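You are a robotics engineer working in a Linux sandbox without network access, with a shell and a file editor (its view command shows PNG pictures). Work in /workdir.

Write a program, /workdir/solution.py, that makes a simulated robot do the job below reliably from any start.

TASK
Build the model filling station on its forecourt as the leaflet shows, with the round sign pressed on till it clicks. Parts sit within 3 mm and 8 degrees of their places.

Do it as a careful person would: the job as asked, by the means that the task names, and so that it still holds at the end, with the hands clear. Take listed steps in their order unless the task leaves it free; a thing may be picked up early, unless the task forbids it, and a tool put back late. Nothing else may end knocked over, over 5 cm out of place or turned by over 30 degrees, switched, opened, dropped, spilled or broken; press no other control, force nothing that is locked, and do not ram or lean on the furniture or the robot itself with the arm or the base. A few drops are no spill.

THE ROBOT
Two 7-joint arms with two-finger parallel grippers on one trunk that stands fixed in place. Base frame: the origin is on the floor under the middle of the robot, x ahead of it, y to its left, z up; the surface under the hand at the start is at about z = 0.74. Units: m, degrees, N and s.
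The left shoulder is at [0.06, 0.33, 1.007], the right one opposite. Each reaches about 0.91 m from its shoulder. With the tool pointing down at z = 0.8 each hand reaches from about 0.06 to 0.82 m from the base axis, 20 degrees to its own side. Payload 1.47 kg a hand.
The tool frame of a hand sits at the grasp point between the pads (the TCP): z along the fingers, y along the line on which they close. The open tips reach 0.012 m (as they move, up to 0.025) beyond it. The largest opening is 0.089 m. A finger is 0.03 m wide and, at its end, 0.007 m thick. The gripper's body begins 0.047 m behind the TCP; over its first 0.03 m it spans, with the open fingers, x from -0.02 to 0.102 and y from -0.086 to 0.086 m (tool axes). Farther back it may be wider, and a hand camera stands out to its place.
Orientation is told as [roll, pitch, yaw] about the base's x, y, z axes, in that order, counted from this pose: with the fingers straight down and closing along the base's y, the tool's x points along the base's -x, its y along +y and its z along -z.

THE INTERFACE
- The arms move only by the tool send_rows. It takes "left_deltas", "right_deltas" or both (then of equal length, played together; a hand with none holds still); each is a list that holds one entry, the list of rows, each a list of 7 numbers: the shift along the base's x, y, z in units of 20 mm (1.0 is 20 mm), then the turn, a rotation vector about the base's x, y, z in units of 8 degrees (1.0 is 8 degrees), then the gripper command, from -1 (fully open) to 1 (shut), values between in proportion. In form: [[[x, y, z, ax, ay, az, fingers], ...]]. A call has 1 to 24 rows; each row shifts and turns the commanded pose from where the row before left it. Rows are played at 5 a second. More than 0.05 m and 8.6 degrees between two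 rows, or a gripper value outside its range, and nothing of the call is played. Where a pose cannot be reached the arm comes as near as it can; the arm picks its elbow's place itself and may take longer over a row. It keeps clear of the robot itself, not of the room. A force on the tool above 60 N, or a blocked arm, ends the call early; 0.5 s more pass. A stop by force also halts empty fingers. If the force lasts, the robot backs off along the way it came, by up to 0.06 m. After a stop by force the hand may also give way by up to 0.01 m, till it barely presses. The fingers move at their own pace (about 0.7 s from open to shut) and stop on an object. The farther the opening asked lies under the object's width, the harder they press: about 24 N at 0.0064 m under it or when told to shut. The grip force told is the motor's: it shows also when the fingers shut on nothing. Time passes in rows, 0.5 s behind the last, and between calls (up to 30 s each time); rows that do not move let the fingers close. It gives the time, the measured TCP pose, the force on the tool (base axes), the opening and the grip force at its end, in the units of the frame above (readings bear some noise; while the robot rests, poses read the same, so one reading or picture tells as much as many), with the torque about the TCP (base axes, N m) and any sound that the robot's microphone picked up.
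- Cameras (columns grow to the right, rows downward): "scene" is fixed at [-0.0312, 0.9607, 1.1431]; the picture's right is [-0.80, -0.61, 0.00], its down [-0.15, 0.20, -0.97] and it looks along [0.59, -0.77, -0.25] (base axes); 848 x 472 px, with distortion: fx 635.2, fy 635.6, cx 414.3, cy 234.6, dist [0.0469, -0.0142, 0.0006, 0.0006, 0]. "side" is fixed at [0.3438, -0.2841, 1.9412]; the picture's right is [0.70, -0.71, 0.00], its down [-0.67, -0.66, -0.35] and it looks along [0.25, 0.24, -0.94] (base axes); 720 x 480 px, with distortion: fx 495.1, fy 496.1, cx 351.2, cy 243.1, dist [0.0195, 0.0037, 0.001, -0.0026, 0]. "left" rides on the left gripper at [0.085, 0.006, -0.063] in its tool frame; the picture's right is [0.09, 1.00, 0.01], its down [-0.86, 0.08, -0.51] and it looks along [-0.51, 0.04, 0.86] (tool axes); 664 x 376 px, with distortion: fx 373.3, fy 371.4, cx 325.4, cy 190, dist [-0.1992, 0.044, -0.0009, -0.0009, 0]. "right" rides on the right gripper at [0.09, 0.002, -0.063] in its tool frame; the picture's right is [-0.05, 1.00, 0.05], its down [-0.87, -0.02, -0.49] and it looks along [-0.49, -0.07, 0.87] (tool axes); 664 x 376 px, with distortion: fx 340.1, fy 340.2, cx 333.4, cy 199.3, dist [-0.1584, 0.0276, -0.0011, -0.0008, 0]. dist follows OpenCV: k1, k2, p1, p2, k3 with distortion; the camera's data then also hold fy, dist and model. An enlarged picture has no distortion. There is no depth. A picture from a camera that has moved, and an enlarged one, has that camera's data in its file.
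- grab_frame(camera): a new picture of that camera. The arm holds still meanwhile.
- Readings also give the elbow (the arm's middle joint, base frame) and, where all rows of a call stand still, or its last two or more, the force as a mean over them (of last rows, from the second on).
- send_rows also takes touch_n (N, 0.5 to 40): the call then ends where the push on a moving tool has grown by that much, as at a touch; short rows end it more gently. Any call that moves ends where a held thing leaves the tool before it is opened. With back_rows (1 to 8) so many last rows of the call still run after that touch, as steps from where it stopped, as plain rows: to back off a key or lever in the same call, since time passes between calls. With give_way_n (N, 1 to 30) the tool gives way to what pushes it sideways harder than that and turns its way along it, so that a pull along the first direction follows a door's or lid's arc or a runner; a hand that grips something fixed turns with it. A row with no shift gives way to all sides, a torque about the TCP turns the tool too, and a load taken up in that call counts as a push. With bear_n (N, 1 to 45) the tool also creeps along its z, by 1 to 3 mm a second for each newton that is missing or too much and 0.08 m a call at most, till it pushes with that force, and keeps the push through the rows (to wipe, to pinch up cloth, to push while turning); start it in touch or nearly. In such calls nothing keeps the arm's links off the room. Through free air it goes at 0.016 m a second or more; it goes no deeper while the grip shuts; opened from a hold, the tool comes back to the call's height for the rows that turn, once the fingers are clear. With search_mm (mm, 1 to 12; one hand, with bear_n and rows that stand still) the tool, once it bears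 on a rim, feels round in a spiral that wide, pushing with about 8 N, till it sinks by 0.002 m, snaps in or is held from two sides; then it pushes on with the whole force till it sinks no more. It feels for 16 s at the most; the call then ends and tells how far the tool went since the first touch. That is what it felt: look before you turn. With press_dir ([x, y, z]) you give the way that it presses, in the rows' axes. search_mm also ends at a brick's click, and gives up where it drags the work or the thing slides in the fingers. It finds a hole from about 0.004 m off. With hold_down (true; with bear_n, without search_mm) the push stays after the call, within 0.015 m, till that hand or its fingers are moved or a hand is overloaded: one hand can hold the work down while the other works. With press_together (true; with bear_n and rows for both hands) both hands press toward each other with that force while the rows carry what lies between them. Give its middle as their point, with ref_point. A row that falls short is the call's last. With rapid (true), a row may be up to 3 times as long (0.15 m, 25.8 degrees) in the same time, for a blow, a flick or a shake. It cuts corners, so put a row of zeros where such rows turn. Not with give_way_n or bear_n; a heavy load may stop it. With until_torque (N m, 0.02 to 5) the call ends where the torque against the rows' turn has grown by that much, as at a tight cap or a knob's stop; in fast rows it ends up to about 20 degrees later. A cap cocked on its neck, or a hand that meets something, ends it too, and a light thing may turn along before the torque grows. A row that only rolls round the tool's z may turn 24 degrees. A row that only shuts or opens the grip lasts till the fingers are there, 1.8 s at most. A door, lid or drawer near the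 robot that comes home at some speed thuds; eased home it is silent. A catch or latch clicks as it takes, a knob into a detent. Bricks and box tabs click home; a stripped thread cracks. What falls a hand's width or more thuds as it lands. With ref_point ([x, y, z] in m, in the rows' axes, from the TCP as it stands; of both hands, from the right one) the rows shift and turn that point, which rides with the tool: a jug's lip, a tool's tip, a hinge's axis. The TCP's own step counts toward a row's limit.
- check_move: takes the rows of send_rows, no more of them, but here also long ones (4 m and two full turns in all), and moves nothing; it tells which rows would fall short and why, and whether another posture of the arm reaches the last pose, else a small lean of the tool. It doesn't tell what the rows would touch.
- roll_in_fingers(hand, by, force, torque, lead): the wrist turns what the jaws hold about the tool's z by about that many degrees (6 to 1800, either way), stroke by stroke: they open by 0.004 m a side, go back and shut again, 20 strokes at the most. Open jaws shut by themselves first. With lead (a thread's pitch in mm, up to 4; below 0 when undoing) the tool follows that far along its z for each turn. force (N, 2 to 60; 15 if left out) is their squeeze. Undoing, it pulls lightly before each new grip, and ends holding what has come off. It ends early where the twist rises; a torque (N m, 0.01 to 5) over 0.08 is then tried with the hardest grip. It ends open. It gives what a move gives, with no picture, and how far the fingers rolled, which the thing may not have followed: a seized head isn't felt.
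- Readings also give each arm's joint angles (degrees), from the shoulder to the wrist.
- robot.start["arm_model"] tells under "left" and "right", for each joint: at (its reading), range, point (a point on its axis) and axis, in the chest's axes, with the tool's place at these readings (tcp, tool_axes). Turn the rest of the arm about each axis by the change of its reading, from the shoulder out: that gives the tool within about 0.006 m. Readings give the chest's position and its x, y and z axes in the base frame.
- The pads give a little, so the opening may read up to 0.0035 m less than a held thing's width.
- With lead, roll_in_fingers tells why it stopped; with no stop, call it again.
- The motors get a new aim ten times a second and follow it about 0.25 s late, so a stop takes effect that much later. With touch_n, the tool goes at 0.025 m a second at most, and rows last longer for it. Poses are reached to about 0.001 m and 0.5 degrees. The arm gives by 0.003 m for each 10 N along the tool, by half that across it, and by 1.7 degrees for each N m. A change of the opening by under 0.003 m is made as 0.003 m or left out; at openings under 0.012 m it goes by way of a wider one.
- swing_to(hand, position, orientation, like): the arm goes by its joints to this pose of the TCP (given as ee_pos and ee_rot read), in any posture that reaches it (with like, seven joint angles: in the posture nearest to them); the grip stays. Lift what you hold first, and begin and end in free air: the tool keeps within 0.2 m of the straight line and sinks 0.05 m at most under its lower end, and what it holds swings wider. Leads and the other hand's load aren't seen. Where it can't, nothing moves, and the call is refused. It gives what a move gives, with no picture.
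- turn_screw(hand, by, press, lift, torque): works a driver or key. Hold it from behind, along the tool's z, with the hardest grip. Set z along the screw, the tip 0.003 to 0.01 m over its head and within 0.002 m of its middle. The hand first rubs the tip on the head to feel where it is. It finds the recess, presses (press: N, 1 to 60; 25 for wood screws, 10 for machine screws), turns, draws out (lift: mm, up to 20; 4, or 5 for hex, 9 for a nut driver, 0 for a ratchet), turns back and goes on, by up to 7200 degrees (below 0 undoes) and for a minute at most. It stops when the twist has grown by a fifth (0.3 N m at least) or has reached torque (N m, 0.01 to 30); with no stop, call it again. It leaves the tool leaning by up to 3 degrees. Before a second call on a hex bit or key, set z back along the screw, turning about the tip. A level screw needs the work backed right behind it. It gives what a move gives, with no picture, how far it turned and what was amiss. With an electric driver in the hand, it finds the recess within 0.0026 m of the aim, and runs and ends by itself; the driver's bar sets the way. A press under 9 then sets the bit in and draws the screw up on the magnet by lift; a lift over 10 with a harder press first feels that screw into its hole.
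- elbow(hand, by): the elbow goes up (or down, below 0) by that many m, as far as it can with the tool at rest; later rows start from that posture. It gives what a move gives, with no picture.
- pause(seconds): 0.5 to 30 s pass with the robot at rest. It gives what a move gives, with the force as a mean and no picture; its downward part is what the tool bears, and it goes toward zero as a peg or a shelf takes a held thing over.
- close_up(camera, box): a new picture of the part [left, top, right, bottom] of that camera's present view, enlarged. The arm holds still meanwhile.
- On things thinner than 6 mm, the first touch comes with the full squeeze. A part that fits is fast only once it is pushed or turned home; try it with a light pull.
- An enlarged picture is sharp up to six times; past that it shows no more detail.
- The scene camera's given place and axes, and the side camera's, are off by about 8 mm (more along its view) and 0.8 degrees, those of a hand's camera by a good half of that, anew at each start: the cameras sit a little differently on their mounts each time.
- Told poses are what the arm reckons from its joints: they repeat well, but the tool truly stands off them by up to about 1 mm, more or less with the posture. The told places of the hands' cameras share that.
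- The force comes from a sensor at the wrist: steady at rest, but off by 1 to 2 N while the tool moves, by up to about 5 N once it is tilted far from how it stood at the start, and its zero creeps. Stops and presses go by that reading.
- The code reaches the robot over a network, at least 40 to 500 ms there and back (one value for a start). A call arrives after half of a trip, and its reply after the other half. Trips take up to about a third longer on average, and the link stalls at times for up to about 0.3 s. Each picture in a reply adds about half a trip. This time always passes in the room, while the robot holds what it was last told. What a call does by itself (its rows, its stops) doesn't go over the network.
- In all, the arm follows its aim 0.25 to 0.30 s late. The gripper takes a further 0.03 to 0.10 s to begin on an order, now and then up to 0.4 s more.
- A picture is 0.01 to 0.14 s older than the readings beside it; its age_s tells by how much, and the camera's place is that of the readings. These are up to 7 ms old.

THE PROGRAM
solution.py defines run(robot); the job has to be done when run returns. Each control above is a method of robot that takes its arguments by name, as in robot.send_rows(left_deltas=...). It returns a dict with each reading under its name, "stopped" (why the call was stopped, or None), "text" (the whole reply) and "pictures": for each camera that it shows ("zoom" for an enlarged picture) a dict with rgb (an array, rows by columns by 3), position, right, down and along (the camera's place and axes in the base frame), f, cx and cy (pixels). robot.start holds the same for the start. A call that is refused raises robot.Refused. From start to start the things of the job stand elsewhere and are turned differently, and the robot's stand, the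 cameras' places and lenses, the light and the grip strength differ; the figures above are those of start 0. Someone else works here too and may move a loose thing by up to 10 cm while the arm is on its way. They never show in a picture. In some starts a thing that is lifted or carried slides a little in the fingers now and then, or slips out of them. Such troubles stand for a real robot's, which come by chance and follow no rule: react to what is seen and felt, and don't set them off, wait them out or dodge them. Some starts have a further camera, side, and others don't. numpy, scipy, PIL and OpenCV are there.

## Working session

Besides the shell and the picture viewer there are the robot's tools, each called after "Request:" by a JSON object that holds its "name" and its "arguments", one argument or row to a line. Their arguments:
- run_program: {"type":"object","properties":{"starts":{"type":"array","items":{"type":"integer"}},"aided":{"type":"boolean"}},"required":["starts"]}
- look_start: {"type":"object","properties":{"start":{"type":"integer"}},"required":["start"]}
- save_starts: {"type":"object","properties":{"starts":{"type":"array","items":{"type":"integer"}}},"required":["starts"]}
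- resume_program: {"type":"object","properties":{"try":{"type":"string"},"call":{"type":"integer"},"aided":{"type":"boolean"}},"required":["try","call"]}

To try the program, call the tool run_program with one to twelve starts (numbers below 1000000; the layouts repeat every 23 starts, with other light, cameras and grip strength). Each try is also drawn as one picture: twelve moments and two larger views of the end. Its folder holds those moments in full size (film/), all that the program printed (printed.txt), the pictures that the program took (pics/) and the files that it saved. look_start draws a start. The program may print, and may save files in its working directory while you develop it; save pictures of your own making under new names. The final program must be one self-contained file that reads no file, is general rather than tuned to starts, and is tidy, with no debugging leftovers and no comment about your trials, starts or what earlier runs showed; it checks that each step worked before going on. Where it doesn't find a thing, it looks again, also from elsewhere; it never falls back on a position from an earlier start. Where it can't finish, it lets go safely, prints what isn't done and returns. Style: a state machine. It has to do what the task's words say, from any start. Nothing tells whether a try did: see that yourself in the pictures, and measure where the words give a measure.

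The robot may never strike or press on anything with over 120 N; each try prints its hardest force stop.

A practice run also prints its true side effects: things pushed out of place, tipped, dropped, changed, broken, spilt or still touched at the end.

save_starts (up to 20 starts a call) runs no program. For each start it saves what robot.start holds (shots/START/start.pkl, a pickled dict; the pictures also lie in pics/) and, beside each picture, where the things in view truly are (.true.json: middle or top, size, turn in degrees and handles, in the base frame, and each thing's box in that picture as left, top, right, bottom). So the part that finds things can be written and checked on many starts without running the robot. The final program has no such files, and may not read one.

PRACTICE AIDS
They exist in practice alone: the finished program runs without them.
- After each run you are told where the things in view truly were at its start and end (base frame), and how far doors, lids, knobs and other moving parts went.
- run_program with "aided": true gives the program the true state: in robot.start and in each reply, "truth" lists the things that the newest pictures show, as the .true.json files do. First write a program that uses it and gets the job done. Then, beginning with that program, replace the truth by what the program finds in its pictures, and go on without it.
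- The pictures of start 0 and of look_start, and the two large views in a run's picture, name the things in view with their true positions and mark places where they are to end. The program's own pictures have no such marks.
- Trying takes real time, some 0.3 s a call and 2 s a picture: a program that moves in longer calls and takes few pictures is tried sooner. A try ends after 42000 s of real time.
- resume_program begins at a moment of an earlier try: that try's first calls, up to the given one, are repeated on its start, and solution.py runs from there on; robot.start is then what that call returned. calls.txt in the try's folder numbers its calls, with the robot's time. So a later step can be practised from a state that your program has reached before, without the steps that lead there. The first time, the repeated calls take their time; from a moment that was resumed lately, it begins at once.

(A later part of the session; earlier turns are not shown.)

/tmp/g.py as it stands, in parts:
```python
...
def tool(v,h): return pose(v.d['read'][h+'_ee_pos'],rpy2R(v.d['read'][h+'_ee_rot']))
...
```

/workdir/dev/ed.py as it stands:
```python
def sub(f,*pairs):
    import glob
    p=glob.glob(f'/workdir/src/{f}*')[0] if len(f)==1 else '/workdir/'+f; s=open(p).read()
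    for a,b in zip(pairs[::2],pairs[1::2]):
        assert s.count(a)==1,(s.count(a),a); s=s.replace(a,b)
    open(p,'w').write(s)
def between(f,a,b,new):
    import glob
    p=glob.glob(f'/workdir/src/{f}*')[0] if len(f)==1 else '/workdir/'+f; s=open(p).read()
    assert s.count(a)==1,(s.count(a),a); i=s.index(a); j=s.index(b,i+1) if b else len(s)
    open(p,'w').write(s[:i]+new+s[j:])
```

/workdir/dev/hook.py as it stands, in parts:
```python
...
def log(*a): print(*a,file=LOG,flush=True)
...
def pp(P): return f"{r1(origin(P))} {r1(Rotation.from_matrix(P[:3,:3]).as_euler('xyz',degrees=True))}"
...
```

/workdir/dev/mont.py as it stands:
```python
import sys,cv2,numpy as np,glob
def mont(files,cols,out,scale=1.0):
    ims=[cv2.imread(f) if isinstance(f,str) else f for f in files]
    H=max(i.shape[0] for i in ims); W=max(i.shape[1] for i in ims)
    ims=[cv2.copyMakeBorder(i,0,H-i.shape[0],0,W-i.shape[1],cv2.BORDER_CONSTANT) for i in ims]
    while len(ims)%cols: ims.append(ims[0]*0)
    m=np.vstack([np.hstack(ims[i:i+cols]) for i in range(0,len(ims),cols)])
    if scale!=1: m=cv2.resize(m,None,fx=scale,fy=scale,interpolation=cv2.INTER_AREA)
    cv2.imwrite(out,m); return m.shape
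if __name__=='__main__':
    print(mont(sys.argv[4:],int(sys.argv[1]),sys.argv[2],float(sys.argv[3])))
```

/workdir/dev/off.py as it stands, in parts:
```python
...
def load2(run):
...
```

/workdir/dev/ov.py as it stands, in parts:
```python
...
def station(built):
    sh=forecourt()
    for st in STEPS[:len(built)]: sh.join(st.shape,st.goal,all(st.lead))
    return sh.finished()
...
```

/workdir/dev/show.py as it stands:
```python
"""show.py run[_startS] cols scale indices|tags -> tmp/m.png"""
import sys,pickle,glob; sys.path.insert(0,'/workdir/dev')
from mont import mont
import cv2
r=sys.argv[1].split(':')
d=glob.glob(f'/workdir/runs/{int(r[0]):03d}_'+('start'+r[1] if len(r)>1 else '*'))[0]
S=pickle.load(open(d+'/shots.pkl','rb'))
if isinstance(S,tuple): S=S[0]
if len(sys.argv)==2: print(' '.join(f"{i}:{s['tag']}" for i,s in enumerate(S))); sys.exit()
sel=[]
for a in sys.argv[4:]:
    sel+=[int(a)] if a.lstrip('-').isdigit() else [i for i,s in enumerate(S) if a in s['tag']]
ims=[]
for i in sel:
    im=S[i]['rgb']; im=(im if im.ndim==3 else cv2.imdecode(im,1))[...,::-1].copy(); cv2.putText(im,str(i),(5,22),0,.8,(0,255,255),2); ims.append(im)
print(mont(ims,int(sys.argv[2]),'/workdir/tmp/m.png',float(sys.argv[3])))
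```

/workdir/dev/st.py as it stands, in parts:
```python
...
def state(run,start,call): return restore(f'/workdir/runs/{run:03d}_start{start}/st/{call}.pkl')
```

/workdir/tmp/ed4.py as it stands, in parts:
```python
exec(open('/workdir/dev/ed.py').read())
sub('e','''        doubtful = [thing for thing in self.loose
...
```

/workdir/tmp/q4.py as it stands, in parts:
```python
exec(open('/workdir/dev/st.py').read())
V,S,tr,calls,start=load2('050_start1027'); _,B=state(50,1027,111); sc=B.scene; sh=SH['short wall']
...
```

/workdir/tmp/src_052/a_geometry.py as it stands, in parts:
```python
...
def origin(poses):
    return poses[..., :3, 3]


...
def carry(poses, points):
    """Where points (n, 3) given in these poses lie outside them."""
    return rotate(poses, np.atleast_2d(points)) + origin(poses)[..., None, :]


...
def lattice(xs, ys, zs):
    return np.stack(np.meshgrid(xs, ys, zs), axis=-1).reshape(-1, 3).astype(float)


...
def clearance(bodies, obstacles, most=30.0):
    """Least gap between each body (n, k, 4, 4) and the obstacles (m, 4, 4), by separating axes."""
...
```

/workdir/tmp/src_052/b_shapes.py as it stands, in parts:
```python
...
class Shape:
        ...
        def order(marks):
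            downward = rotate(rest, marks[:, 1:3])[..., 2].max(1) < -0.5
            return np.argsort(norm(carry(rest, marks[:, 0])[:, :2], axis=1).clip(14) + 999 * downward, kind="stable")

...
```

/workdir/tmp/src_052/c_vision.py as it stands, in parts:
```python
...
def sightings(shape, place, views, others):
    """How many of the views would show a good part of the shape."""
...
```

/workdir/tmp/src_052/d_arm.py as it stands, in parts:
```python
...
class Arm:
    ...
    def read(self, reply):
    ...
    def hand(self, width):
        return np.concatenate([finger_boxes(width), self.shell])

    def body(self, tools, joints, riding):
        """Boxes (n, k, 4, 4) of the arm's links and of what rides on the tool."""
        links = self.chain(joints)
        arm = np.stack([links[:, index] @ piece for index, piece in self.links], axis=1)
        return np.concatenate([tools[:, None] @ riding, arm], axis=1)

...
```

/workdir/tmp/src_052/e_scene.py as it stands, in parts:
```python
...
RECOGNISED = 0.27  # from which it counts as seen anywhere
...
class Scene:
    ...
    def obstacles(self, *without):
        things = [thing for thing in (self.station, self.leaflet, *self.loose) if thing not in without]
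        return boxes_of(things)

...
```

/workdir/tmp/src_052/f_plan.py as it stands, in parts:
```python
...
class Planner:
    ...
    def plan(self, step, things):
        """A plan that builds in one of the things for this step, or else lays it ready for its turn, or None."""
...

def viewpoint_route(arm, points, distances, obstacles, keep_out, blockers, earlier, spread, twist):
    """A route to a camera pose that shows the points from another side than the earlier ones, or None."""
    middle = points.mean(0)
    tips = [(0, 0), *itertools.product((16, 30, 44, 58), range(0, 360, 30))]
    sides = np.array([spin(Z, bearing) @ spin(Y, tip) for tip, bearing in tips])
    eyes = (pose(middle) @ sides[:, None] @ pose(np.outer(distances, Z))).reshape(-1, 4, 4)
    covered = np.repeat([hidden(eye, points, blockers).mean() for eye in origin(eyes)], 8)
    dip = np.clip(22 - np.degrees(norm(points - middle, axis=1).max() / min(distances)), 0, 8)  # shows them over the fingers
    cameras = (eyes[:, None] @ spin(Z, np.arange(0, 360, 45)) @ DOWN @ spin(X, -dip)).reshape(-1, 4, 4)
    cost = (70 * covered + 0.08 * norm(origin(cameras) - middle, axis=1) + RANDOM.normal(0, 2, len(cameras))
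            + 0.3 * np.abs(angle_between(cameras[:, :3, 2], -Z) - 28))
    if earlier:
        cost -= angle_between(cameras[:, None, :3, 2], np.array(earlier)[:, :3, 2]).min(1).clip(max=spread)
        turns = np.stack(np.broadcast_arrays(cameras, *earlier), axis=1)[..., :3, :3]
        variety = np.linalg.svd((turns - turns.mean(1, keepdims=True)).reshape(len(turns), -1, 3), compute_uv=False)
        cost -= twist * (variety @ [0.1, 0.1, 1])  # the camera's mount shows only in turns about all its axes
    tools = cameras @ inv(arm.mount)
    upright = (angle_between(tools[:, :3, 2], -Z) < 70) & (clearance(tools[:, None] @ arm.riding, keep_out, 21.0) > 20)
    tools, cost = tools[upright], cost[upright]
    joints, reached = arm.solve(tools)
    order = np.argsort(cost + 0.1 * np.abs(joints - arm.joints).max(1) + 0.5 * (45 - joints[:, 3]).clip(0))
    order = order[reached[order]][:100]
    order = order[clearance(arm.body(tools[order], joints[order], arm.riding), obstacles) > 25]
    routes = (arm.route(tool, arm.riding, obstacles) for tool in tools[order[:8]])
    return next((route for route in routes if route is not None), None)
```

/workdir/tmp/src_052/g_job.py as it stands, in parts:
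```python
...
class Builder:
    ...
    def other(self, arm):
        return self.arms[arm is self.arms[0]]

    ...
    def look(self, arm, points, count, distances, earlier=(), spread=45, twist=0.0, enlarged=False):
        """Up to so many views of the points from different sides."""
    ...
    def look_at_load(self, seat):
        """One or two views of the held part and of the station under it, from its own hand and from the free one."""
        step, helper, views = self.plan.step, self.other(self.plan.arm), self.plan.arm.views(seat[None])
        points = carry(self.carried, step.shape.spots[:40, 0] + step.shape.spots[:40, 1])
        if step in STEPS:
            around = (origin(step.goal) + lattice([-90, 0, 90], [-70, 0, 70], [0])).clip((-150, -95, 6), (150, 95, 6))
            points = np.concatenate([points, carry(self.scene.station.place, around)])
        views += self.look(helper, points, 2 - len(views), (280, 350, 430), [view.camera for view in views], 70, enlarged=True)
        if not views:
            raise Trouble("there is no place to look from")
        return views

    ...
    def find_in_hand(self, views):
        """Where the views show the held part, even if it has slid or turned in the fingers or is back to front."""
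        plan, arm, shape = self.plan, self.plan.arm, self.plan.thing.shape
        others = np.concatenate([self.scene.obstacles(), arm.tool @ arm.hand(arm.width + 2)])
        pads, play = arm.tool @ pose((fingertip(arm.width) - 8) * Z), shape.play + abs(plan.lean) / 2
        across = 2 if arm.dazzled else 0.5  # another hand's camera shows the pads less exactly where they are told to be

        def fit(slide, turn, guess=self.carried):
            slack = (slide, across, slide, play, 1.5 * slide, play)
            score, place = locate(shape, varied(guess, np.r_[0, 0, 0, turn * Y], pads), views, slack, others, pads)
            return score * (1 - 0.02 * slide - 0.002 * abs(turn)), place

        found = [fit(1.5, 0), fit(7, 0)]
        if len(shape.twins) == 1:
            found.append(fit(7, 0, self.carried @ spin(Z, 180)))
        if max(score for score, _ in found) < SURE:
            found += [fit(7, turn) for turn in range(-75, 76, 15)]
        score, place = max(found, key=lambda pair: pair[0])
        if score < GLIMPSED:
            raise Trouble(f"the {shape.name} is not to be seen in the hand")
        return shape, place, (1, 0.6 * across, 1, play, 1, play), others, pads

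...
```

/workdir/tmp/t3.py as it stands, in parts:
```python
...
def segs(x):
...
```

```bash
cd /workdir && cat src/d_arm.py
```

```text
# ---------------------------------------------------------------------------- the arms

DOWN = spin(Y, 180)
WIDE_OPEN = 89.0
EASY_POSTURE = np.array([0.0, 15, 0, 85, 0, 70, 0])
ROOM = 16.0  # kept to everything while an arm swings
STAGE = np.array([55.0, 55, 55, 55, 55, 55, 110])  # how far each joint may go in one swing


def fingertip(width):
    """How far the fingertips reach beyond the TCP at this opening."""
    return np.sqrt(55.0 ** 2 - (width / 2 - 9) ** 2) - 30


def finger_boxes(width):
    """Pad, backing, pivot and outer links of both fingers, in the tool frame."""
    pieces = [(15, (0, 7), (-40, 0)), (8, (7, 14), (-40, -9)), (15.5, (0, 18), (-55, -40)),
              (10, (16, 34), (-70, -49)), (9, (30, 54 - width / 8), (-86, -60))]
    return np.array([box(x, side * (width / 2 + np.array(out)), fingertip(width) + np.array(back))
                     for side in (-1, 1) for x, out, back in pieces])


class Arm:
    """One arm with its gripper and camera: its kinematics, its readings and its calls."""

    def __init__(self, robot, side):
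        self.robot, self.side = robot, side
        start = robot.start
        model = start["arm_model"][side]
        chest = frame(start["chest position"], start["chest axes"])
        self.pivots = carry(chest, 1000 * np.array(model["point"]))
        self.axes = unit(rotate(chest, np.array(model["axis"])))
        self.model_joints = np.array(model["at"])
        self.model_tool = chest @ frame(model["tcp"], model["tool_axes"])
        self.limits = np.array(model["range"]) + [7, -7]
        self.limits[0] = -80, 80  # ahead of the trunk
        self.limits[3, 0], self.limits[5, 0] = 32, 15  # short of a straight elbow or wrist
        self.shoulder = self.pivots[0]
        self.home = pose([330, 1.3 * self.shoulder[1], 1150]) @ spin(X, 180)
        self.command, self.heard_click = -1.0, False
        self.load = NO_BOXES  # what it holds, in the tool frame
        self.offset = 0 * Z  # from its told positions to those on which both arms agree
        self.read(start)
        self.optics = start["pictures"][side]
        self.told_mount = inv(self.tool) @ camera_pose(self.optics)
        self.correction = BASE  # from the camera's told pose to its true one
        self.gains = None  # for its white balance, once that is known
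        self.dazzled = False  # whether its pictures are too overexposed to be of use
        self.shell = np.array([
            box((-23, 31), 51, (-80, -45)), box((-33, 36), 50, (-125, -80)), box(38, 38, (-160, -125)),
            box(46, 46, (-285, -160)), box((-57, -33), 17, (-119, -80)),
            self.told_mount @ box(16, 16, (-32, 0)),
            pose([58, 0, -105], -35 * Y) @ box(30, 9, 6)])
        forearm = unit(self.pivots[4] - self.pivots[3]) @ self.axes[4] * self.axes[4]
        self.links = [(2, self.link(self.pivots[1], self.pivots[2], 68)),
                      (3, self.link(self.pivots[3], self.pivots[4] - 250 * unit(forearm), 75)),
                      (4, self.link(self.pivots[4] - 250 * unit(forearm), self.pivots[4], 58))]

    @staticmethod
    def link(a, b, radius):
        along = unit(b - a)
        return (pose((a + b) / 2, unit(np.cross(Z, along)) * np.degrees(np.arccos(along[2])))
                @ box(radius, radius, norm(b - a) / 2 + 0.8 * radius))

    @property
    def mount(self):
        return self.told_mount @ self.correction

    def read(self, reply):
        attitude = Rotation.from_euler("xyz", reply[self.side + "_ee_rot"], degrees=True)
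        self.tool = pose(1000 * np.array(reply[self.side + "_ee_pos"]) + self.offset,
                         attitude.as_rotvec(degrees=True)) @ DOWN
        self.joints = np.array(reply[self.side + "_joint angles"])
        self.force = np.array(reply[self.side + "_force"])
        self.width = 1000 * reply[self.side + "_grip_width"]
        self.stopped = reply["stopped"]
        self.heard_click |= bool(re.search(r"heard:.*(click|snap)", reply["text"]))

    def chain(self, joints):
        """How far each link (n, 7, 4, 4) has moved from where the model has it."""
        turns = pose(self.pivots, (joints - self.model_joints)[..., None] * self.axes) @ pose(-self.pivots)
        return np.stack(list(itertools.accumulate(np.swapaxes(turns, 0, 1), np.matmul)), axis=1)

    def forward(self, joints):
        return self.chain(joints)[:, -1] @ self.model_tool

    def solve(self, tools, near=EASY_POSTURE):
        """Joint angles with the elbow up for tool poses (n, 4, 4), and whether they reach them.

        The last joint stays within half a turn of the given posture, and the limits make room for it.
        """
        wrist = origin(tools) - 250 * tools[:, :3, 2] - self.shoulder
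        low, high = np.minimum(self.limits[:, 0], near - 3), np.maximum(self.limits[:, 1], near + 3)
        joints = np.tile(EASY_POSTURE, (len(tools), 1))
        joints[:, 0] = np.degrees(np.arctan2(wrist[:, 1], wrist[:, 0])) * np.sign(self.axes[0, 2])
        weight = np.array([1, 1, 1, 5, 5, 5.0])
        miss = np.full(len(tools), np.inf)
        for _ in range(25):
            busy = np.nonzero(miss > 0.3)[0]
            if not len(busy):
                break
            links = self.chain(joints[busy])
            reached = links[:, -1] @ self.model_tool
            error = step_between(reached, tools[busy]) * weight
            miss[busy] = norm(error, axis=1)
            axes = rotate(links, self.axes[:, None])[:, :, 0]
            levers = origin(reached)[:, None] - carry(links, self.pivots[:, None])[:, :, 0]
            slopes = np.concatenate([np.radians(np.cross(axes, levers)), axes], axis=2) * weight
            slopes[:, 2] = 0
            normal = np.swapaxes(slopes, 1, 2) @ slopes + 0.02 * np.eye(6)
            change = (slopes @ np.linalg.solve(normal, error[..., None]))[..., 0]
            moved = joints[busy] + np.clip(change, [-25] * 6 + [-180], [25] * 6 + [180])
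            joints[busy, :6] = moved.clip(low, high)[:, :6]
            joints[busy, 6] = (moved[:, 6] - near[6] + 180) % 360 - 180 + near[6]
        most_roll = np.where(joints[:, 5] > 105, 135, self.limits[6, 1]).clip(abs(near[6]) + 3)  # else the camera meets the forearm
        return joints, (miss < 1) & (np.abs(joints[:, 6]) < most_roll)

    def hand(self, width):
        return np.concatenate([finger_boxes(width), self.shell])

    def body(self, tools, joints, riding):
        """Boxes (n, k, 4, 4) of the arm's links and of what rides on the tool."""
        links = self.chain(joints)
        arm = np.stack([links[:, index] @ piece for index, piece in self.links], axis=1)
        return np.concatenate([tools[:, None] @ riding, arm], axis=1)

    @property
    def riding(self):
        return np.concatenate([self.hand(self.width), self.load])

    @property
    def boxes(self):
        return self.body(self.tool[None], self.joints[None], self.riding)[0]

    def follow(self, tools, **options):
        """Sends the tool through the poses; tells whether it went without a stop."""
        tools = np.concatenate([self.tool[None], tools])
        steps = step_between(tools[:-1], tools[1:]) / [20, 20, 20, 8, 8, 8]
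        rows = np.c_[steps, np.full(len(steps), self.command)]
        for batch in np.array_split(rows, -(-len(rows) // 24)):
            self.read(self.robot.send_rows(**{self.side + "_deltas": [batch.tolist()]}, **options))
            if self.stopped:
                return False
        return True

    def move(self, tool, stride=25.0, swing=7.0, **options):
        return self.follow(line(self.tool, tool, stride, swing), **options)

    def settle(self, goal, within, point=(0, 0, 0)):
        """Shifts the tool till this point of it is where the goal has it, in spite of sticking joints."""
        for _ in range(4):
            error = (carry(goal, point) - carry(self.tool, point))[0]
            if norm(error) > within:
                self.move(pose(0.8 * error) @ self.tool)

    def grip(self, width):
        self.command = float(np.clip(1 - 2 * width / WIDE_OPEN, -1, 1))
        self.follow(self.tool[None])

    def swing(self, goal):
        """Goes to these joint angles along a straight line in joint space, in short stages."""
        stages = int(np.abs((goal - self.joints) / STAGE).max()) + 1
        for joints in np.linspace(self.joints, goal, stages + 1)[1:]:
            tool = self.forward(joints[None])[0]
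            attitude = Rotation.from_matrix((tool @ DOWN)[:3, :3]).as_euler("xyz", degrees=True)
            self.read(self.robot.swing_to(hand=self.side, position=(origin(tool) / 1000).tolist(),
                                          orientation=attitude.tolist(), like=joints.tolist()))
            if self.stopped:
                raise Trouble(self.stopped)

    def unfold(self):
        """Goes home, into the elbow-up posture that all plans assume."""
        goal = self.solve(self.home[None])[0][0]
        for _ in range(4):
            if np.abs(goal - self.joints).max() > 12:
                try:
                    self.swing(goal)
                except self.robot.Refused:
                    self.move(self.tool @ spin(Z, -np.clip(self.joints[6], -60, 60)))

    def drive(self, route):
        if route is None:
            raise Trouble(f"the {self.side} hand has no free way")
        out, across, back = route
        if len(out) > 1 and not self.follow(out):
            raise Trouble(self.stopped)
        for joints in across:
            try:
                self.swing(joints)
            except self.robot.Refused:
                self.follow(self.path(np.array([self.joints, joints]), 28)[0])
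        if len(back) > 1 and not self.follow(back, touch_n=6):
            raise Trouble(self.stopped)
        self.settle(back[-1], 4)
        if max(apart(self.tool, back[-1])) > 5:
            raise Trouble(f"the {self.side} hand fell short")

    def passes(self, tools, riding, obstacles):
        """Whether the tool can go through these neighbouring poses without touching anything."""
        joints, reached = self.solve(tools)
        return (reached.all() and np.ptp(joints[:, 6]) < 90
                and clearance(self.body(tools, joints, riding), obstacles, 5.0).min() > 1.2)

    def path(self, stops, stride):
        """Tool poses and joint angles along straight lines in joint space through the stops."""
        joints = [stops[:1]]
        for a, b in zip(stops, stops[1:]):
            tools = self.forward(np.linspace(a, b, 9))
            distance, angle = apart(tools[:-1], tools[1:])
            count = int(8 * max(distance.max() / stride, angle.max() / 7)) + 1
            joints.append(np.linspace(a, b, count + 1)[1:])
        joints = np.concatenate(joints)
        return self.forward(joints), joints

    def beeline(self, a, b):
        """Stops between two postures that keep the tool near the straight line."""
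        tools = self.forward(np.linspace(a, b, int(np.abs((b - a) / STAGE).max() * 2) + 2))
        tools[:, :3, 3] = np.linspace(origin(tools[0]), origin(tools[-1]), len(tools))
        stops, reached = self.solve(tools)
        return list(stops[1:-1][reached[1:-1]])

    def route(self, goal, riding, obstacles, start=None, peril=None):
        """A way to the goal clear of the obstacles, or None: poses out, joint angles across, poses in.

        Given the peril of losing a load at any place, it seeks a way with little of it.
        """
        ends = np.array([self.tool if start is None else start, goal])
        first = self.solve(ends[:1], self.joints if start is None else EASY_POSTURE)[0][0]
        (last,), (reached,) = self.solve(ends[1:])
        gaps = clearance(self.body(ends, np.array([first, last]), riding), obstacles)

        def free(stops, easing):
            """Whether the way has room; with easing, it may be as tight as the ends are, near them."""
            tools, joints = self.path(stops, 14)
            distances = norm(origin(tools)[:, None] - origin(ends), axis=-1)
            needed = (gaps - 0.3 * np.abs(gaps) - 0.5 + 0.05 * distances).min(1).clip(max=ROOM) if easing else ROOM
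            return (clearance(self.body(tools, joints, riding), obstacles, ROOM + 1) > needed).all()

        def escapes(joints, courses):
            for course in courses:
                stops = [joints]
                for stop in course:
                    if not free([stops[-1], stop], True):
                        break
                    stops = stops + [stop]
                    if free([stop], False):
                        yield stops

        def ways_out(end, joints, gap):
            """Ways into free air: straight ones, or else bent ones, or with the whole arm raised."""
            def course(shifts):
                stops, fine = self.solve(pose(shifts) @ end, joints)
                return stops[np.logical_and.accumulate(fine)]

            inward, aside, back = unit((self.shoulder - origin(end)) * [1, 1, 0]), end[:3, 1], -end[:3, 2]
            directions = [Z, back, Z + 0.5 * inward, 0.7 * (back + aside), 0.7 * (back - aside)]
            straight = [np.outer([35, 80, 140, 220], direction) for direction in directions]
            bent = [sidestep + np.outer([0, 50, 110, 180], direction) for direction in directions[:3]
                    for sidestep in (25 * (back + aside), 25 * (back - aside), 70 * back)]
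            raised = joints - np.outer([4, 9, 16], np.eye(7)[1])
            ways = list(escapes(joints, map(course, straight))) or list(escapes(joints, map(course, bent)))
            return [[joints]] * bool(gap > ROOM) + ways + list(escapes(joints, [raised]))

        def perils(stops):
            return peril(origin(self.forward(np.array(stops)))) if peril else np.ones(len(stops))

        def first_free(crossing):
            for out, back in pairs:
                across = [out[-1], *crossing(out[-1], back[-1]), back[-1]]
                if free(across, False):
                    return [(out, across, back[::-1])]
            return []

        if not reached:
            return None
        pairs = itertools.product(ways_out(ends[0], first, gaps[0]), ways_out(goal, last, gaps[1]))
        pairs = sorted(pairs, key=lambda pair: perils(pair[0] + pair[1]).sum())
        ways = first_free(lambda *_: []) + (first_free(self.beeline) if peril else [])
        home = self.solve(self.home[None])[0]
        ways = ways or first_free(lambda *_: home)
        if not ways:
            return None
        out, across, back = min(ways, key=lambda way: np.mean(perils(self.path(way[1], 40)[1]) ** 3))
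        return self.path(out, 14)[0], across[1:], self.path(back, 14)[0]

    def views(self, points, enlarged=False):
        """A view without distortion of these points, enlarged to them or as wide as it goes; none if dazzled."""
        if self.dazzled:
            return []
        height, width = self.optics["rgb"].shape[:2]
        low, high = np.zeros(2), np.array([width, height], float)
        seen = carry(inv(self.tool @ self.told_mount), points)
        if enlarged:
            rays = np.clip(seen / np.maximum(seen[:, 2:], 10), [-1.3, -0.9, 1], [1.3, 0.9, 1])
            lens = np.array([[self.optics["f"], 0, self.optics["cx"]],
                             [0, self.optics.get("fy", self.optics["f"]), self.optics["cy"]], Z])
            pixels = cv2.projectPoints(rays, 0 * Z, 0 * Z, lens, self.optics.get("dist"))[0][:, 0]
            half = np.clip(np.ptp(pixels, axis=0) / 2 + 8, 45, high / 2)
            middle = np.clip((pixels.min(0) + pixels.max(0)) / 2, half, high - half)
            low, high = middle - half, middle + half
        reply = self.robot.close_up(camera=self.side, box=[int(edge) for edge in (*low, *high)])
        return [View(reply["pictures"]["zoom"], self, norm(seen.mean(0)))]
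```

```bash
cd /workdir && export OMP_NUM_THREADS=1 && cat > tmp/vp.py <<'E'
exec(open('/workdir/dev/st.py').read())
import inspect
_,B=state(52,1033,406)
src=open('/workdir/src/f_plan.py').read(); s=src[src.index('def viewpoint_route'):]
s=s.replace("    order = order[reached[order]][:100]\n","    print('cands',len(tools),reached.sum(),'dip',dip); full=order[reached[order]]; cl=clearance(arm.body(tools[full], joints[full], arm.riding), obstacles); print('clear idx',np.nonzero(cl>25)[0][:20],(cl>25).sum(), cost[full][cl>25][:5], cost[full][:3]); order = order[reached[order]][:100]\n")
s=s.replace("    routes = (","    print('left',len(order))\n    routes = (")
exec(s)
h=B.other(B.plan.arm); step=B.plan.step
points = carry(B.carried, step.shape.spots[:40, 0] + step.shape.spots[:40, 1])
around = (origin(step.goal) + lattice([-90, 0, 90], [-70, 0, 70], [0])).clip((-150, -95, 6), (150, 95, 6))
points = np.concatenate([points, carry(B.scene.station.place, around)])
h.drive=lambda r:print('route ok',pp(r[2][-1])); h.views=lambda *a:[]
for i in range(4):
    t=time.time(); B.look(h,points,1,(280,350,430),[B.plan.arm.tool@B.plan.arm.mount],70,enlarged=True); print(time.time()-t)
E
python3 tmp/vp.py
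```

```text
cands 972 216 dip 0.0
clear idx [] 0 [] [-10.05842917  -8.1251644   -7.22857433]
left 0
0.2747306823730469
cands 972 216 dip 0.0
clear idx [] 0 [] [-11.77844174 -10.17263263  -9.21201791]
left 0
0.2742486000061035
cands 972 216 dip 0.0
clear idx [] 0 [] [-12.18500375 -10.22663259  -5.58238649]
left 0
0.2810018062591553
cands 972 216 dip 0.0
clear idx [] 0 [] [-10.82184979  -7.72060462  -5.68651064]
left 0
0.26218414306640625
```

```bash
cd /workdir && sed -n 95,215p src/c_vision.py
```

```text
def colour_share(views, points, colours):
    """For each point, the mean fit of the views to one of the colours, and how many views show it."""
    fit, count = 0, 0
    for view in views:
        cell = view.cells(carry(inv(view.camera), points))
        fit = fit + view.free[cell] * np.float32(view.features[cell][:, colours]).max(1)
        count = count + view.free[cell]
    return fit / np.maximum(count, 1), count


def likeness(shape, poses, views, others=None, count=None):
    """How well the shape in each pose fits the views in colour and edges, from 0 to about 1.

    With other boxes given, the poses lie near the first, and what is hidden there is left out.
    """
    spots, edges = shape.spots[:count], shape.edges[:count]
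    colour, colour_weight, edge, edge_weight = np.zeros((4, len(poses)))
    for view in views:
        _, seen, shown = view.facing(poses, spots)
        cell = view.cells(seen)
        shown = shown * view.free[cell] * shape.weights[:count]
        if others is not None:
            shown *= view.unhidden(shape, poses[0], spots, others)
        colour += (shown * view.features[(*cell, shape.channels[:count])]).sum(1)
        colour_weight += shown.sum(1)

        relative, seen, shown = view.facing(poses, edges)
        cell = view.cells(seen)
        shown = shown * view.free[cell]
        if others is not None:
            shown *= view.unhidden(shape, poses[0], edges, others)
        along = rotate(relative, edges[:, 3].astype(np.float32))
        a, b = (along[..., k] * seen[..., 2] - seen[..., k] * along[..., 2] for k in (0, 1))
        agreement = view.features[(*cell, -2)] * (a * a - b * b) + view.features[(*cell, -1)] * 2 * a * b
        edge += (shown * agreement / (a * a + b * b + 100)).sum(1)
        edge_weight += shown.sum(1)
    colour /= colour_weight + 0.75 * shape.sample * shape.weights[:count].sum()
    return colour ** 1.5 * (0.1 + 1.4 * edge / (edge_weight + 1.25 * shape.sample * len(edges)))


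def prominence(shape, place, views, others):
    """How well a plain bar stands out from both sides and keeps its colour all along, from 0 to 1."""
    half_x, half_y, length = shape.corners.max(0)
    axis = carry(place, np.outer(np.linspace(0.15, 0.9, 16) * length, Z))
    colours = [np.zeros((0, 3, 3))]
    for view in views:
        aside = unit(np.cross(place[:3, 2], axis[0] - origin(view.camera)))
        reach = np.abs(aside @ place[:3, :2]) @ [half_x, half_y] + 2.5
        seen = carry(inv(view.camera), axis[:, None] + np.outer([0, -reach, reach], aside))
        shown = view.free[view.cells(seen)].all(1) & ~hidden(origin(view.camera), axis, others)
        colours.append(np.log(cv2.remap(view.image, np.float32(view.pixels(seen)), None, cv2.INTER_LINEAR) + 5)[shown])
    colours = np.concatenate(colours)
    contrast = (norm(colours[:, 1:] - colours[:, :1], axis=-1).min(1) / 0.4).clip(max=1)
    greyness = (3 - np.ptp(colours[:, 0], axis=1) / 0.5).clip(0, 1)
    return contrast @ greyness / (len(colours) + 3)


def varied(place, steps, pivot):
    """The place shifted along the pivot's axes and turned about them."""
    return pivot @ pose(steps[..., :3], steps[..., 3:]) @ inv(pivot) @ place


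def match_edges(shape, place, view, reach, others):
    """Points of the shape's edges, each with the plane through the camera and the edge seen near it."""
    relative, seen, shown = view.facing(place, shape.edges)
    pixels = view.pixels(seen)
    shown &= ((pixels > 5) & (pixels < view.size - 5)).all(1) & view.unhidden(shape, place, shape.edges, others)
    if not shown.any():
        return np.zeros((2, 0, 3))
    edges, seen, pixels = shape.edges[shown], seen[shown], pixels[shown]
    along = unit(view.pixels(seen + rotate(relative, edges[:, 3])) - pixels)
    across = along[:, ::-1] * [-1, 1]
    span = np.maximum(2.0, reach * view.focal / seen[:, 2:])
    offsets = np.arange(-np.ceil(span.max()) - 1.5, np.ceil(span.max()) + 2, 0.5)
    profiles = np.mean([
        cv2.remap(view.image, np.float32((pixels + slide * along)[:, None] + offsets[:, None] * across[:, None]),
                  None, cv2.INTER_LINEAR, borderMode=cv2.BORDER_REPLICATE) for slide in (-2, 0, 2)], axis=0)
    slope = norm(profiles[:, 2:] - profiles[:, :-2], axis=2)
    before, here, after, offsets = slope[:, :-2], slope[:, 1:-1], slope[:, 2:], offsets[2:-2]
    peaks = (here >= after) & (here > before) & (here > 2.5) & (np.abs(offsets) < span)
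    best = np.arange(len(edges)), (peaks * np.sqrt(here) * np.exp(-(offsets / span) ** 2)).argmax(1)
    offset = offsets[best[1]] + (before - after)[best] / np.minimum(4 * (before + after - 2 * here)[best], -1e-6)
    planes = np.c_[across, (((view.centre - pixels) * across).sum(1) - offset) / view.focal]
    return np.array([edges[:, 0], unit(planes)])[:, peaks[best]]


def misfits(place, cameras, matches):
    return np.concatenate([(carry(inv(camera) @ place, points) * planes).sum(1)
                           for camera, (points, planes) in zip(cameras, matches)])


def least_errors(errors, unknowns, slack, tolerance):
    """Robust least squares for unknowns that should stay within their slack of zero."""
    stiffness = 1 / np.square(slack)
    for _ in range(4):
        error = errors(unknowns)
        slopes = np.array([errors(unknowns + nudge) - error for nudge in 1e-3 * np.eye(len(slack))]) / 1e-3
        weighted = slopes * 1000 / (len(error) + 30) / (1 + (error / tolerance) ** 2)
        unknowns = unknowns - np.linalg.solve(weighted @ slopes.T + np.diag(stiffness),
                                              weighted @ error + stiffness * unknowns)
    return unknowns


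def locate(shape, guess, views, slack, others, pivot=None):
    """How well the shape fits the views within about the slack of the guess, and where.

    Ever smaller random steps find its colours, then its edges are laid on those in the pictures.
    """
    pivot = pose(carry(guess, shape.middle)[0]) if pivot is None else pivot
    step, cameras = np.zeros(6), [view.camera for view in views]
    for scale in (1, 0.7, 0.5, 0.35, 0.25, 0.17, 0.12):
        steps = step + RANDOM.normal(size=(160, 6)) * slack * RANDOM.integers(0, 3, (160, 6)) * scale / 2
        steps[0] = step
        scores = likeness(shape, varied(guess, steps, pivot), views, others, 200)
        step = steps[np.argmax(scores / (1 + 0.005 * np.square(steps / slack).sum(1)))]
    for reach in (2.0, 1.2, 0.7, 0.5):
        matches = [match_edges(shape, varied(guess, step, pivot), view, reach, others) for view in views]
        step = least_errors(lambda step: misfits(varied(guess, step, pivot), cameras, matches),
                            step, slack, 0.35 * reach)
    place = varied(guess, step, pivot)
```

```bash
cd /workdir && sed -n 215,301p src/c_vision.py; sed -n 1,94p src/c_vision.py | grep -n "def \|class "
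```

```text
    place = varied(guess, step, pivot)
    return likeness(shape, place[None], views, others)[0], place


def reconcile(items, views):
    """Places of several things that fit all views at once, if only the first camera is where it is told to be.

    Each item is a shape, a close guess at its place, its slack, what may hide it and its pivot.
    """
    shapes, guesses, slacks, blockers, pivots = zip(*items)
    count, later = len(items), len(views) - 1
    starts = np.array([*guesses, *(view.camera for view in views[1:])])
    pivots = np.array([*pivots, *later * [pivots[0]]])
    slack = np.concatenate([*slacks, later * [1.5, 1.5, 1.5, 0.3, 0.3, 0.3]])

    def moved(steps):
        poses = varied(starts, steps.reshape(-1, 6), pivots)
        return poses[:count], [views[0].camera, *poses[count:]]

    def errors(steps):
        places, cameras = moved(steps)
        return np.concatenate([misfits(place, cameras, found) for place, found in zip(places, matches)])

    steps = np.zeros(len(slack))
    for reach in (2.0, 1.5, 1.0, 0.7, 0.5):
        places, cameras = moved(steps)
        matches = [[match_edges(shape, view.camera @ inv(camera) @ place, view, reach, others)
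                    for view, camera in zip(views, cameras)] for shape, place, others in zip(shapes, places, blockers)]
        steps = least_errors(errors, steps, slack, 0.35 * reach)
    return moved(steps)[0]


def sightings(shape, place, views, others):
    """How many of the views would show a good part of the shape."""
    count = 0
    for view in views:
        _, seen, facing = view.facing(place, shape.spots)
        shown = facing * view.free[view.cells(seen)] * view.unhidden(shape, place, shape.spots, others)
        count += shown @ shape.weights > 0.4 * (facing @ shape.weights)
    return count


def likeliest(shape, poses, views, count, keep):
    """Indices of the poses that fit best, judged by so many of the shape's marks."""
    scores = np.zeros(len(poses))
    shown = np.transpose([view.free[view.cells(carry(inv(view.camera) @ poses, shape.middle))][:, 0] for view in views])
    kinds = shown @ 2 ** np.arange(len(views))
    for kind in set(kinds) - {0}:
        alike = np.nonzero(kinds == kind)[0]
        for batch in np.array_split(alike, len(alike) * count // 60000 + 1):
            scores[batch] = likeness(shape, poses[batch], list(itertools.compress(views, shown[batch[0]])), count=count)
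    return np.argsort(-scores)[:keep]


def layings(shape, up, views, spots, bed, others, pitch):
    """Poses of the shape at rest on the bed over these spots, where its middle part fits the views."""
    rest, ground = shape.resting(up), grounded(spots, bed)
    outline, plumb = carry(rest, shape.corners), lattice([0], [0], np.arange(0.8, 160))
    upward, reach = rotate(rest, shape.spots[:, 1])[:, 2] > 0.3, norm(outline[:, :2], axis=1).max()
    tops = ground + plumb[inside(plumb, rest @ shape.solids)][-1]
    ledges = np.max([grounded(ground + reach / 2 * way, bed) for way in (X, Y, -X, -Y)], axis=0)[:, 2] - ground[:, 2]
    palette = [CHANNEL["bright"] if channel == CHANNEL["white"] else channel for channel in set(shape.channels[upward])]
    coloured = np.zeros(len(ground), bool)
    for propped in (0, 7, 14):
        share, count = colour_share(views, tops[ledges >= propped] + propped * Z, palette)
        coloured[ledges >= propped] |= (share > 0.25) & (count >= min(2, len(views)))
    ground = ground[coloured][clearance(pose(tops[coloured])[:, None], others, 1.0) > 0]
    period = 360 / len(shape.twins) if abs(up[2]) == 1 else 360
    coarse = (pose(ground)[:, None] @ spin(Z, np.arange(0, period, 30))).reshape(-1, 4, 4)
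    coarse = coarse[likeliest(shape.core(rest), bedded(coarse, outline, bed) @ rest, views, 14, 1500)]
    turns = np.linspace(-15, 15, 2 * int(np.ceil(reach / 3 / pitch)) + 1)[1::2]
    return bedded((coarse[:, None] @ spin(Z, turns)).reshape(-1, 4, 4), outline, bed) @ rest


def search(shape, views, spots, bed, ups, others, pitch=3.0):
    """The few likeliest places of the shape, resting with one of these sides up on the bed over these spots."""
    trials = np.concatenate([layings(shape, up, views, spots, bed, others, pitch) for up in ups])
    for count, keep in ((30, 2000), (150, 1200)):
        trials = trials[likeliest(shape, trials, views, count, keep)]
    trials = trials[clearance(trials[:, None] @ shape.solids, others, 1.0) > -4]
    places = []
    while len(trials) and len(places) < 5:
        places.append(trials[0])
        distance = norm(carry(trials, shape.middle) - carry(trials[0], shape.middle), axis=-1)[:, 0]
        angle = apart(trials[:, None], trials[0] @ shape.twins)[1].min(1)
        trials = trials[(distance > 4 * pitch) | (angle > 40)]
    return places
8:def camera_pose(picture):
12:def features(rgb):
14:    def within(value, low, high, soft):
35:def balancing(whites):
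41:class View:
44:    def __init__(self, picture, arm, depth):
61:    def without(self, boxes):
71:    def camera(self):
74:    def pixels(self, seen):
78:    def cells(self, seen):
83:    def facing(self, poses, marks):
91:    def unhidden(self, shape, place, marks, others):
```

```bash
cd /workdir && export OMP_NUM_THREADS=1 && sed -i 's/(280,350,430)/(280,350,430,520,620)/' tmp/vp.py && cat >> tmp/vp.py <<'E'
V,S,tr,calls,start=load2('052_start1033')
arm=B.plan.arm; others = np.concatenate([B.scene.obstacles(), arm.tool @ arm.hand(arm.width + 2)])
print('sightings',sightings(step.shape,B.carried,[V[90]],others))
E
python3 tmp/vp.py; for c in 417 428 455; do sed "s/1033,406/1033,$c/; s/range(4)/range(1)/" tmp/vp.py > tmp/vp2.py; python3 tmp/vp2.py | grep -v sight; done
```

```text
cands 1636 315 dip 0.0
clear idx [ 42  76  78  87  88  94 101 106 111 112 114 115 120 130 239 255 272 274 285 288] 23 [18.1218038  28.24659165 22.66104446 26.18636836 26.52900823] [-13.12322279  -9.04744445  -8.46356118]
left 6
route ok [ 739.7  -66.8 1050.8] [-117.6  -13.4   -0.3]
0.5393657684326172
cands 1636 315 dip 0.0
clear idx [ 49  80  85  86  90  98 102 107 108 110 111 118 126 129 230 232 260 261 271 295] 23 [23.04412516 30.23507446 24.47746273 25.2102986  26.27353528] [-13.10360287 -12.31678219  -8.95954724]
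left 6
route ok [ 739.7  -66.8 1050.8] [-117.6  -13.4   -0.3]
0.5282080173492432
cands 1636 315 dip 0.0
clear idx [ 53  77  79  87  91 101 105 110 111 113 117 118 120 130 235 246 247 257 284 285] 23 [22.68615275 28.16051137 21.73801626 25.55614196 26.29343844] [-10.92574695 -11.00661456  -8.83799476]
left 5
route ok [ 739.7  -66.8 1050.8] [-117.6  -13.4   -0.3]
0.522132396697998
cands 1636 315 dip 0.0
clear idx [ 52  74  82  86  87 107 109 110 113 114 118 119 121 127 228 254 255 257 288 296] 23 [22.34355215 20.96872477 24.02940368 32.65082145 24.92351354] [-9.00752176 -8.20870077 -7.41781357]
left 5
route ok [ 739.7  -66.8 1050.8] [-117.6  -13.4   -0.3]
0.5116496086120605
sightings 1
cands 1636 316 dip 0.0
clear idx [ 38  77  84  88  89  90  92  98 105 106 107 108 110 112 125 230 243 252 264 279] 24 [17.26437669 28.20912065 22.11684345 33.08237222 25.64216734] [-12.36279748  -8.61170077  -8.02781749]
left 8
route ok [ 739.3  -66.1 1051.3] [-117.6  -13.4   -0.3]
0.5972335338592529
cands 1636 316 dip 0.0
clear idx [ 38  57  74  80  87  88  94  98 102 106 107 108 109 111 126 239 253 263 268 279] 24 [17.69993274 22.10933878 28.5411793  22.70088485 26.22620874] [-12.66923042  -8.61213254  -8.02824926]
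left 8
route ok [ 739.7  -66.3 1050.7] [-117.6  -13.4   -0.3]
0.5032851696014404
cands 1636 313 dip 0.0
clear idx [ 75 178 188 196 199 202 209 240 243 255 263 277 279 280 284 300 301 302 303 309] 22 [46.07530286 67.70080256 78.51585773 69.17929178 70.9131834 ] [-20.32434043 -16.01756253 -15.43367925]
left 1
route ok [ 740.2  -67.2 1050.4] [-117.6  -13.4   -0.3]
0.5213077068328857
```

```bash
cd /workdir && python3 - <<'E'
import re,glob
for f in sorted(glob.glob('/workdir/runs/04[4-6]*/log.txt')+glob.glob('/workdir/runs/05*/log.txt')):
    L=open(f).read(); segs=re.split(r'^== ',L,flags=re.M)
    for i,s in enumerate(segs):
        if s.startswith('aim'):
            m=[(n,p,float(v)) for n,p,v in re.findall(r'locate (.+?) \[([\d, ]+)\] (-?\d\.\d+)',s) if n!='forecourt']
            if len(m)>5:
                b=max(v for _,_,v in m[:-11]); t=max(v for _,_,v in m[-11:])
                if t>b+0.03 or b<0.25: print(f.split('/')[3],m[0][0],m[0][1],b,t,segs[i+1].split()[0])
E
```

```text
045_start1019 column 92, 93 0.39 0.43 lean_in
046_start1023 green pump 102, 103 0.3 0.34 lean_in
046_start1024 green pump 174, 175 0.12 0.17 recover
046_start1024 green pump 176, 177 0.11 0.15 recover
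046_start1024 green pump 178, 179 0.11 0.19 recover
046_start1024 green pump 180, 181 0.2 0.26 bring
046_start1024 green pump 184, 185 0.24 0.24 bring
046_start1024 green pump 186, 187 0.22 0.22 bring
046_start1024 green pump 188, 189 0.08 0.17 recover
046_start1026 green pump 78, 79 0.22 0.22 lean_in
050_start1027 short wall 52, 53 0.23 0.25 bring
050_start1027 short wall 54, 55 0.24 0.3 lower
050_start1027 short wall 60, 61 0.24 0.27 lean_in
050_start1027 short wall 62, 63 0.24 0.22 lean_in
050_start1027 short wall 64, 65 0.23 0.23 lean_in
050_start1027 short wall 72, 73 0.24 0.47 bring
050_start1027 short wall 98, 99 0.23 0.37 bring
050_start1029 short wall 30, 31 0.39 0.44 lean_in
052_start1033 column 90 0.24 0.29 bring
052_start1033 column 93 0.08 0.27 bring
052_start1033 column 96 0.24 0.26 bring
052_start1033 column 100 0.07 0.06 recover
052_start1033 column 101 0.05 0.08 recover
052_start1033 column 102 0.1 0.07 recover
052_start1034 green pump 80, 81 0.27 0.38 bring
052_start1034 green pump 82, 83 0.37 0.47 bring
052_start1034 green pump 84, 85 0.33 0.43 bring
052_start1035 short wall 38, 39 0.21 0.21 lean_in
```

```bash
cd /workdir && export OMP_NUM_THREADS=1 && python3 - <<'E'
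exec(open('/workdir/dev/ed.py').read())
sub('g','(280, 350, 430), [view.camera for view in views], 70, enlarged=True)','(280, 350, 430, 520, 620), cameras, 70, enlarged=True)',
'        views += self.look(helper, points, 2 - len(views)','        cameras = [view.camera for view in views]\n        views += self.look(helper, points, 2 - len(views)',
'            found += [fit(7, turn) for turn in range(-75, 76, 15)]\n','            turned = [fit(7, turn) for turn in range(-75, 76, 15)]\n            found += [(score, place) for score, place in turned if score > RECOGNISED]\n')
sub('f','order[reached[order]][:100]','order[reached[order]][:400]')
E
n=$(grep -n "picture 80" runs/052_start1034/log.txt | cut -d: -f1); sed -n "$((n-12)),$((n+85))p" runs/052_start1034/log.txt | grep -v "swing_to\|forecourt" | awk '/locate/{ if ($6<0.26) next} {print}' | cut -c1-140; python3 dev/show.py 52:1034 3 0.6 80 81 83 85 86 87
```

```text
   picture 79 right
   locate green pump [79] 0.44 [-0.0, -0.5, 0.1] [0.0, -0.0, -0.3]
== take call 348 real 986
   #349 t652.6 send_rows r 1  F [0.2, 0.0, -0.2] w 24.1  
   #350 t656.6 send_rows r 16 {'touch_n': 4} F [0.0, -0.1, 0.2] w 24.1  
   #351 t657.5 send_rows r 1  F [0.2, 0.2, -0.1] w 24.1  
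   #352 t658.6 send_rows r 1  F [0.3, -0.2, 0.2] w 13.9  
   #353 t660.5 send_rows r 6  F [0.2, -0.1, -0.2] w 13.9  
== bring call 353 real 994
   #354 t662.3 send_rows r 4  F [0.0, -0.2, -0.5] w 13.9  
== aim call 355 real 998
   picture 80 right
   picture 81 left
   locate green pump [80, 81] 0.27 [1.2, 0.8, 0.3] [0.4, -0.2, 0.2]
   locate green pump [80, 81] 0.27 [1.2, 0.8, 0.3] [0.4, -0.2, 0.2]
   locate green pump [80, 81] 0.29 [2.3, 0.6, 0.6] [0.3, 42.9, 0.4]
   locate green pump [80, 81] 0.38 [2.0, 1.0, -0.3] [0.0, 23.7, -0.0]
   locate green pump [80, 81] 0.30 [3.6, 0.4, 0.5] [0.3, 12.5, 0.4]
   locate green pump [80, 81] 0.29 [1.9, 0.7, 0.6] [0.4, -1.7, 0.2]
   locate green pump [80, 81] 0.27 [1.2, 0.8, 0.3] [0.4, -15.2, 0.1]
   locate green pump [80, 81] 0.27 [1.2, 0.8, 0.3] [0.4, -30.2, -0.0]
   locate green pump [80, 81] 0.28 [3.8, 0.4, 0.4] [0.7, -62.2, -0.3]
   reconcile [0.0, -0.0, 0.0] [-0.0, -0.0, 0.0] [-0.0, 0.0, 0.0] [-0.0, 0.0, -0.0]
== bring call 359 real 1006
== aim call 362 real 1013
   picture 82 right
   picture 83 left
   locate green pump [82, 83] 0.35 [0.0, -0.2, 0.8] [0.7, 3.9, 0.4]
   locate green pump [82, 83] 0.37 [-1.0, -0.3, 0.5] [0.6, 5.9, 0.3]
   locate green pump [82, 83] 0.47 [-1.3, 0.3, -1.9] [-0.8, 38.8, -0.9]
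   locate green pump [82, 83] 0.39 [-1.2, 0.9, -4.2] [-0.3, 14.8, -0.3]
   locate green pump [82, 83] 0.36 [-0.0, 0.4, -2.3] [0.2, 11.1, 0.1]
   locate green pump [82, 83] 0.36 [-1.0, -0.3, 0.5] [0.6, 5.9, 0.3]
   locate green pump [82, 83] 0.33 [-1.9, -0.2, 0.8] [0.1, -10.6, -0.0]
   locate green pump [82, 83] 0.37 [-1.1, -0.2, 0.5] [0.7, -24.1, -0.0]
   reconcile [-0.0, 0.0, 0.0] [0.0, -0.0, -0.0] [0.1, -0.0, -0.0] [-0.0, 0.0, -0.0]
== bring call 366 real 1021
   #369 t687.1 send_rows r 5  F [0.2, -0.3, -0.3] w 13.9  
   #372 t695.4 send_rows r 7 {'touch_n': 6} F [0.2, -0.2, -0.1] w 13.9  
== aim call 372 real 1040
   picture 84 right
   picture 85 left
   locate green pump [84, 85] 0.27 [0.6, -0.5, 1.3] [-0.1, 9.8, -0.3]
   locate green pump [84, 85] 0.33 [9.2, -0.0, 2.8] [0.2, 7.1, 0.4]
   locate green pump [84, 85] 0.26 [2.2, -0.1, -4.7] [0.2, 43.5, 0.0]
   locate green pump [84, 85] 0.43 [2.2, -1.4, 1.7] [1.8, 40.4, 2.1]
   locate green pump [84, 85] 0.33 [9.3, -0.1, 2.7] [0.2, 7.2, 0.3]
   locate green pump [84, 85] 0.39 [4.8, -0.9, 2.1] [0.7, -5.6, 0.7]
   locate green pump [84, 85] 0.33 [9.2, -0.0, 2.8] [0.2, -22.8, 0.3]
   reconcile [-0.6, 0.2, -0.4] [0.4, 0.9, 0.2]
== bring call 376 real 1050
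   #379 t708.4 send_rows r 4  F [0.3, -0.1, -0.2] w 13.9  
   #381 t711.8 send_rows r 4 {'touch_n': 6} F [0.5, -0.1, 0.0] w 13.9  
== aim call 381 real 1063
   picture 86 right
   picture 87 left
   locate green pump [86, 87] 0.42 [-1.0, -0.2, 0.4] [-0.4, 0.8, -0.2]
   locate green pump [86, 87] 0.39 [1.2, 0.1, 0.5] [-0.8, -1.2, -0.3]
(452, 1195, 3)
```

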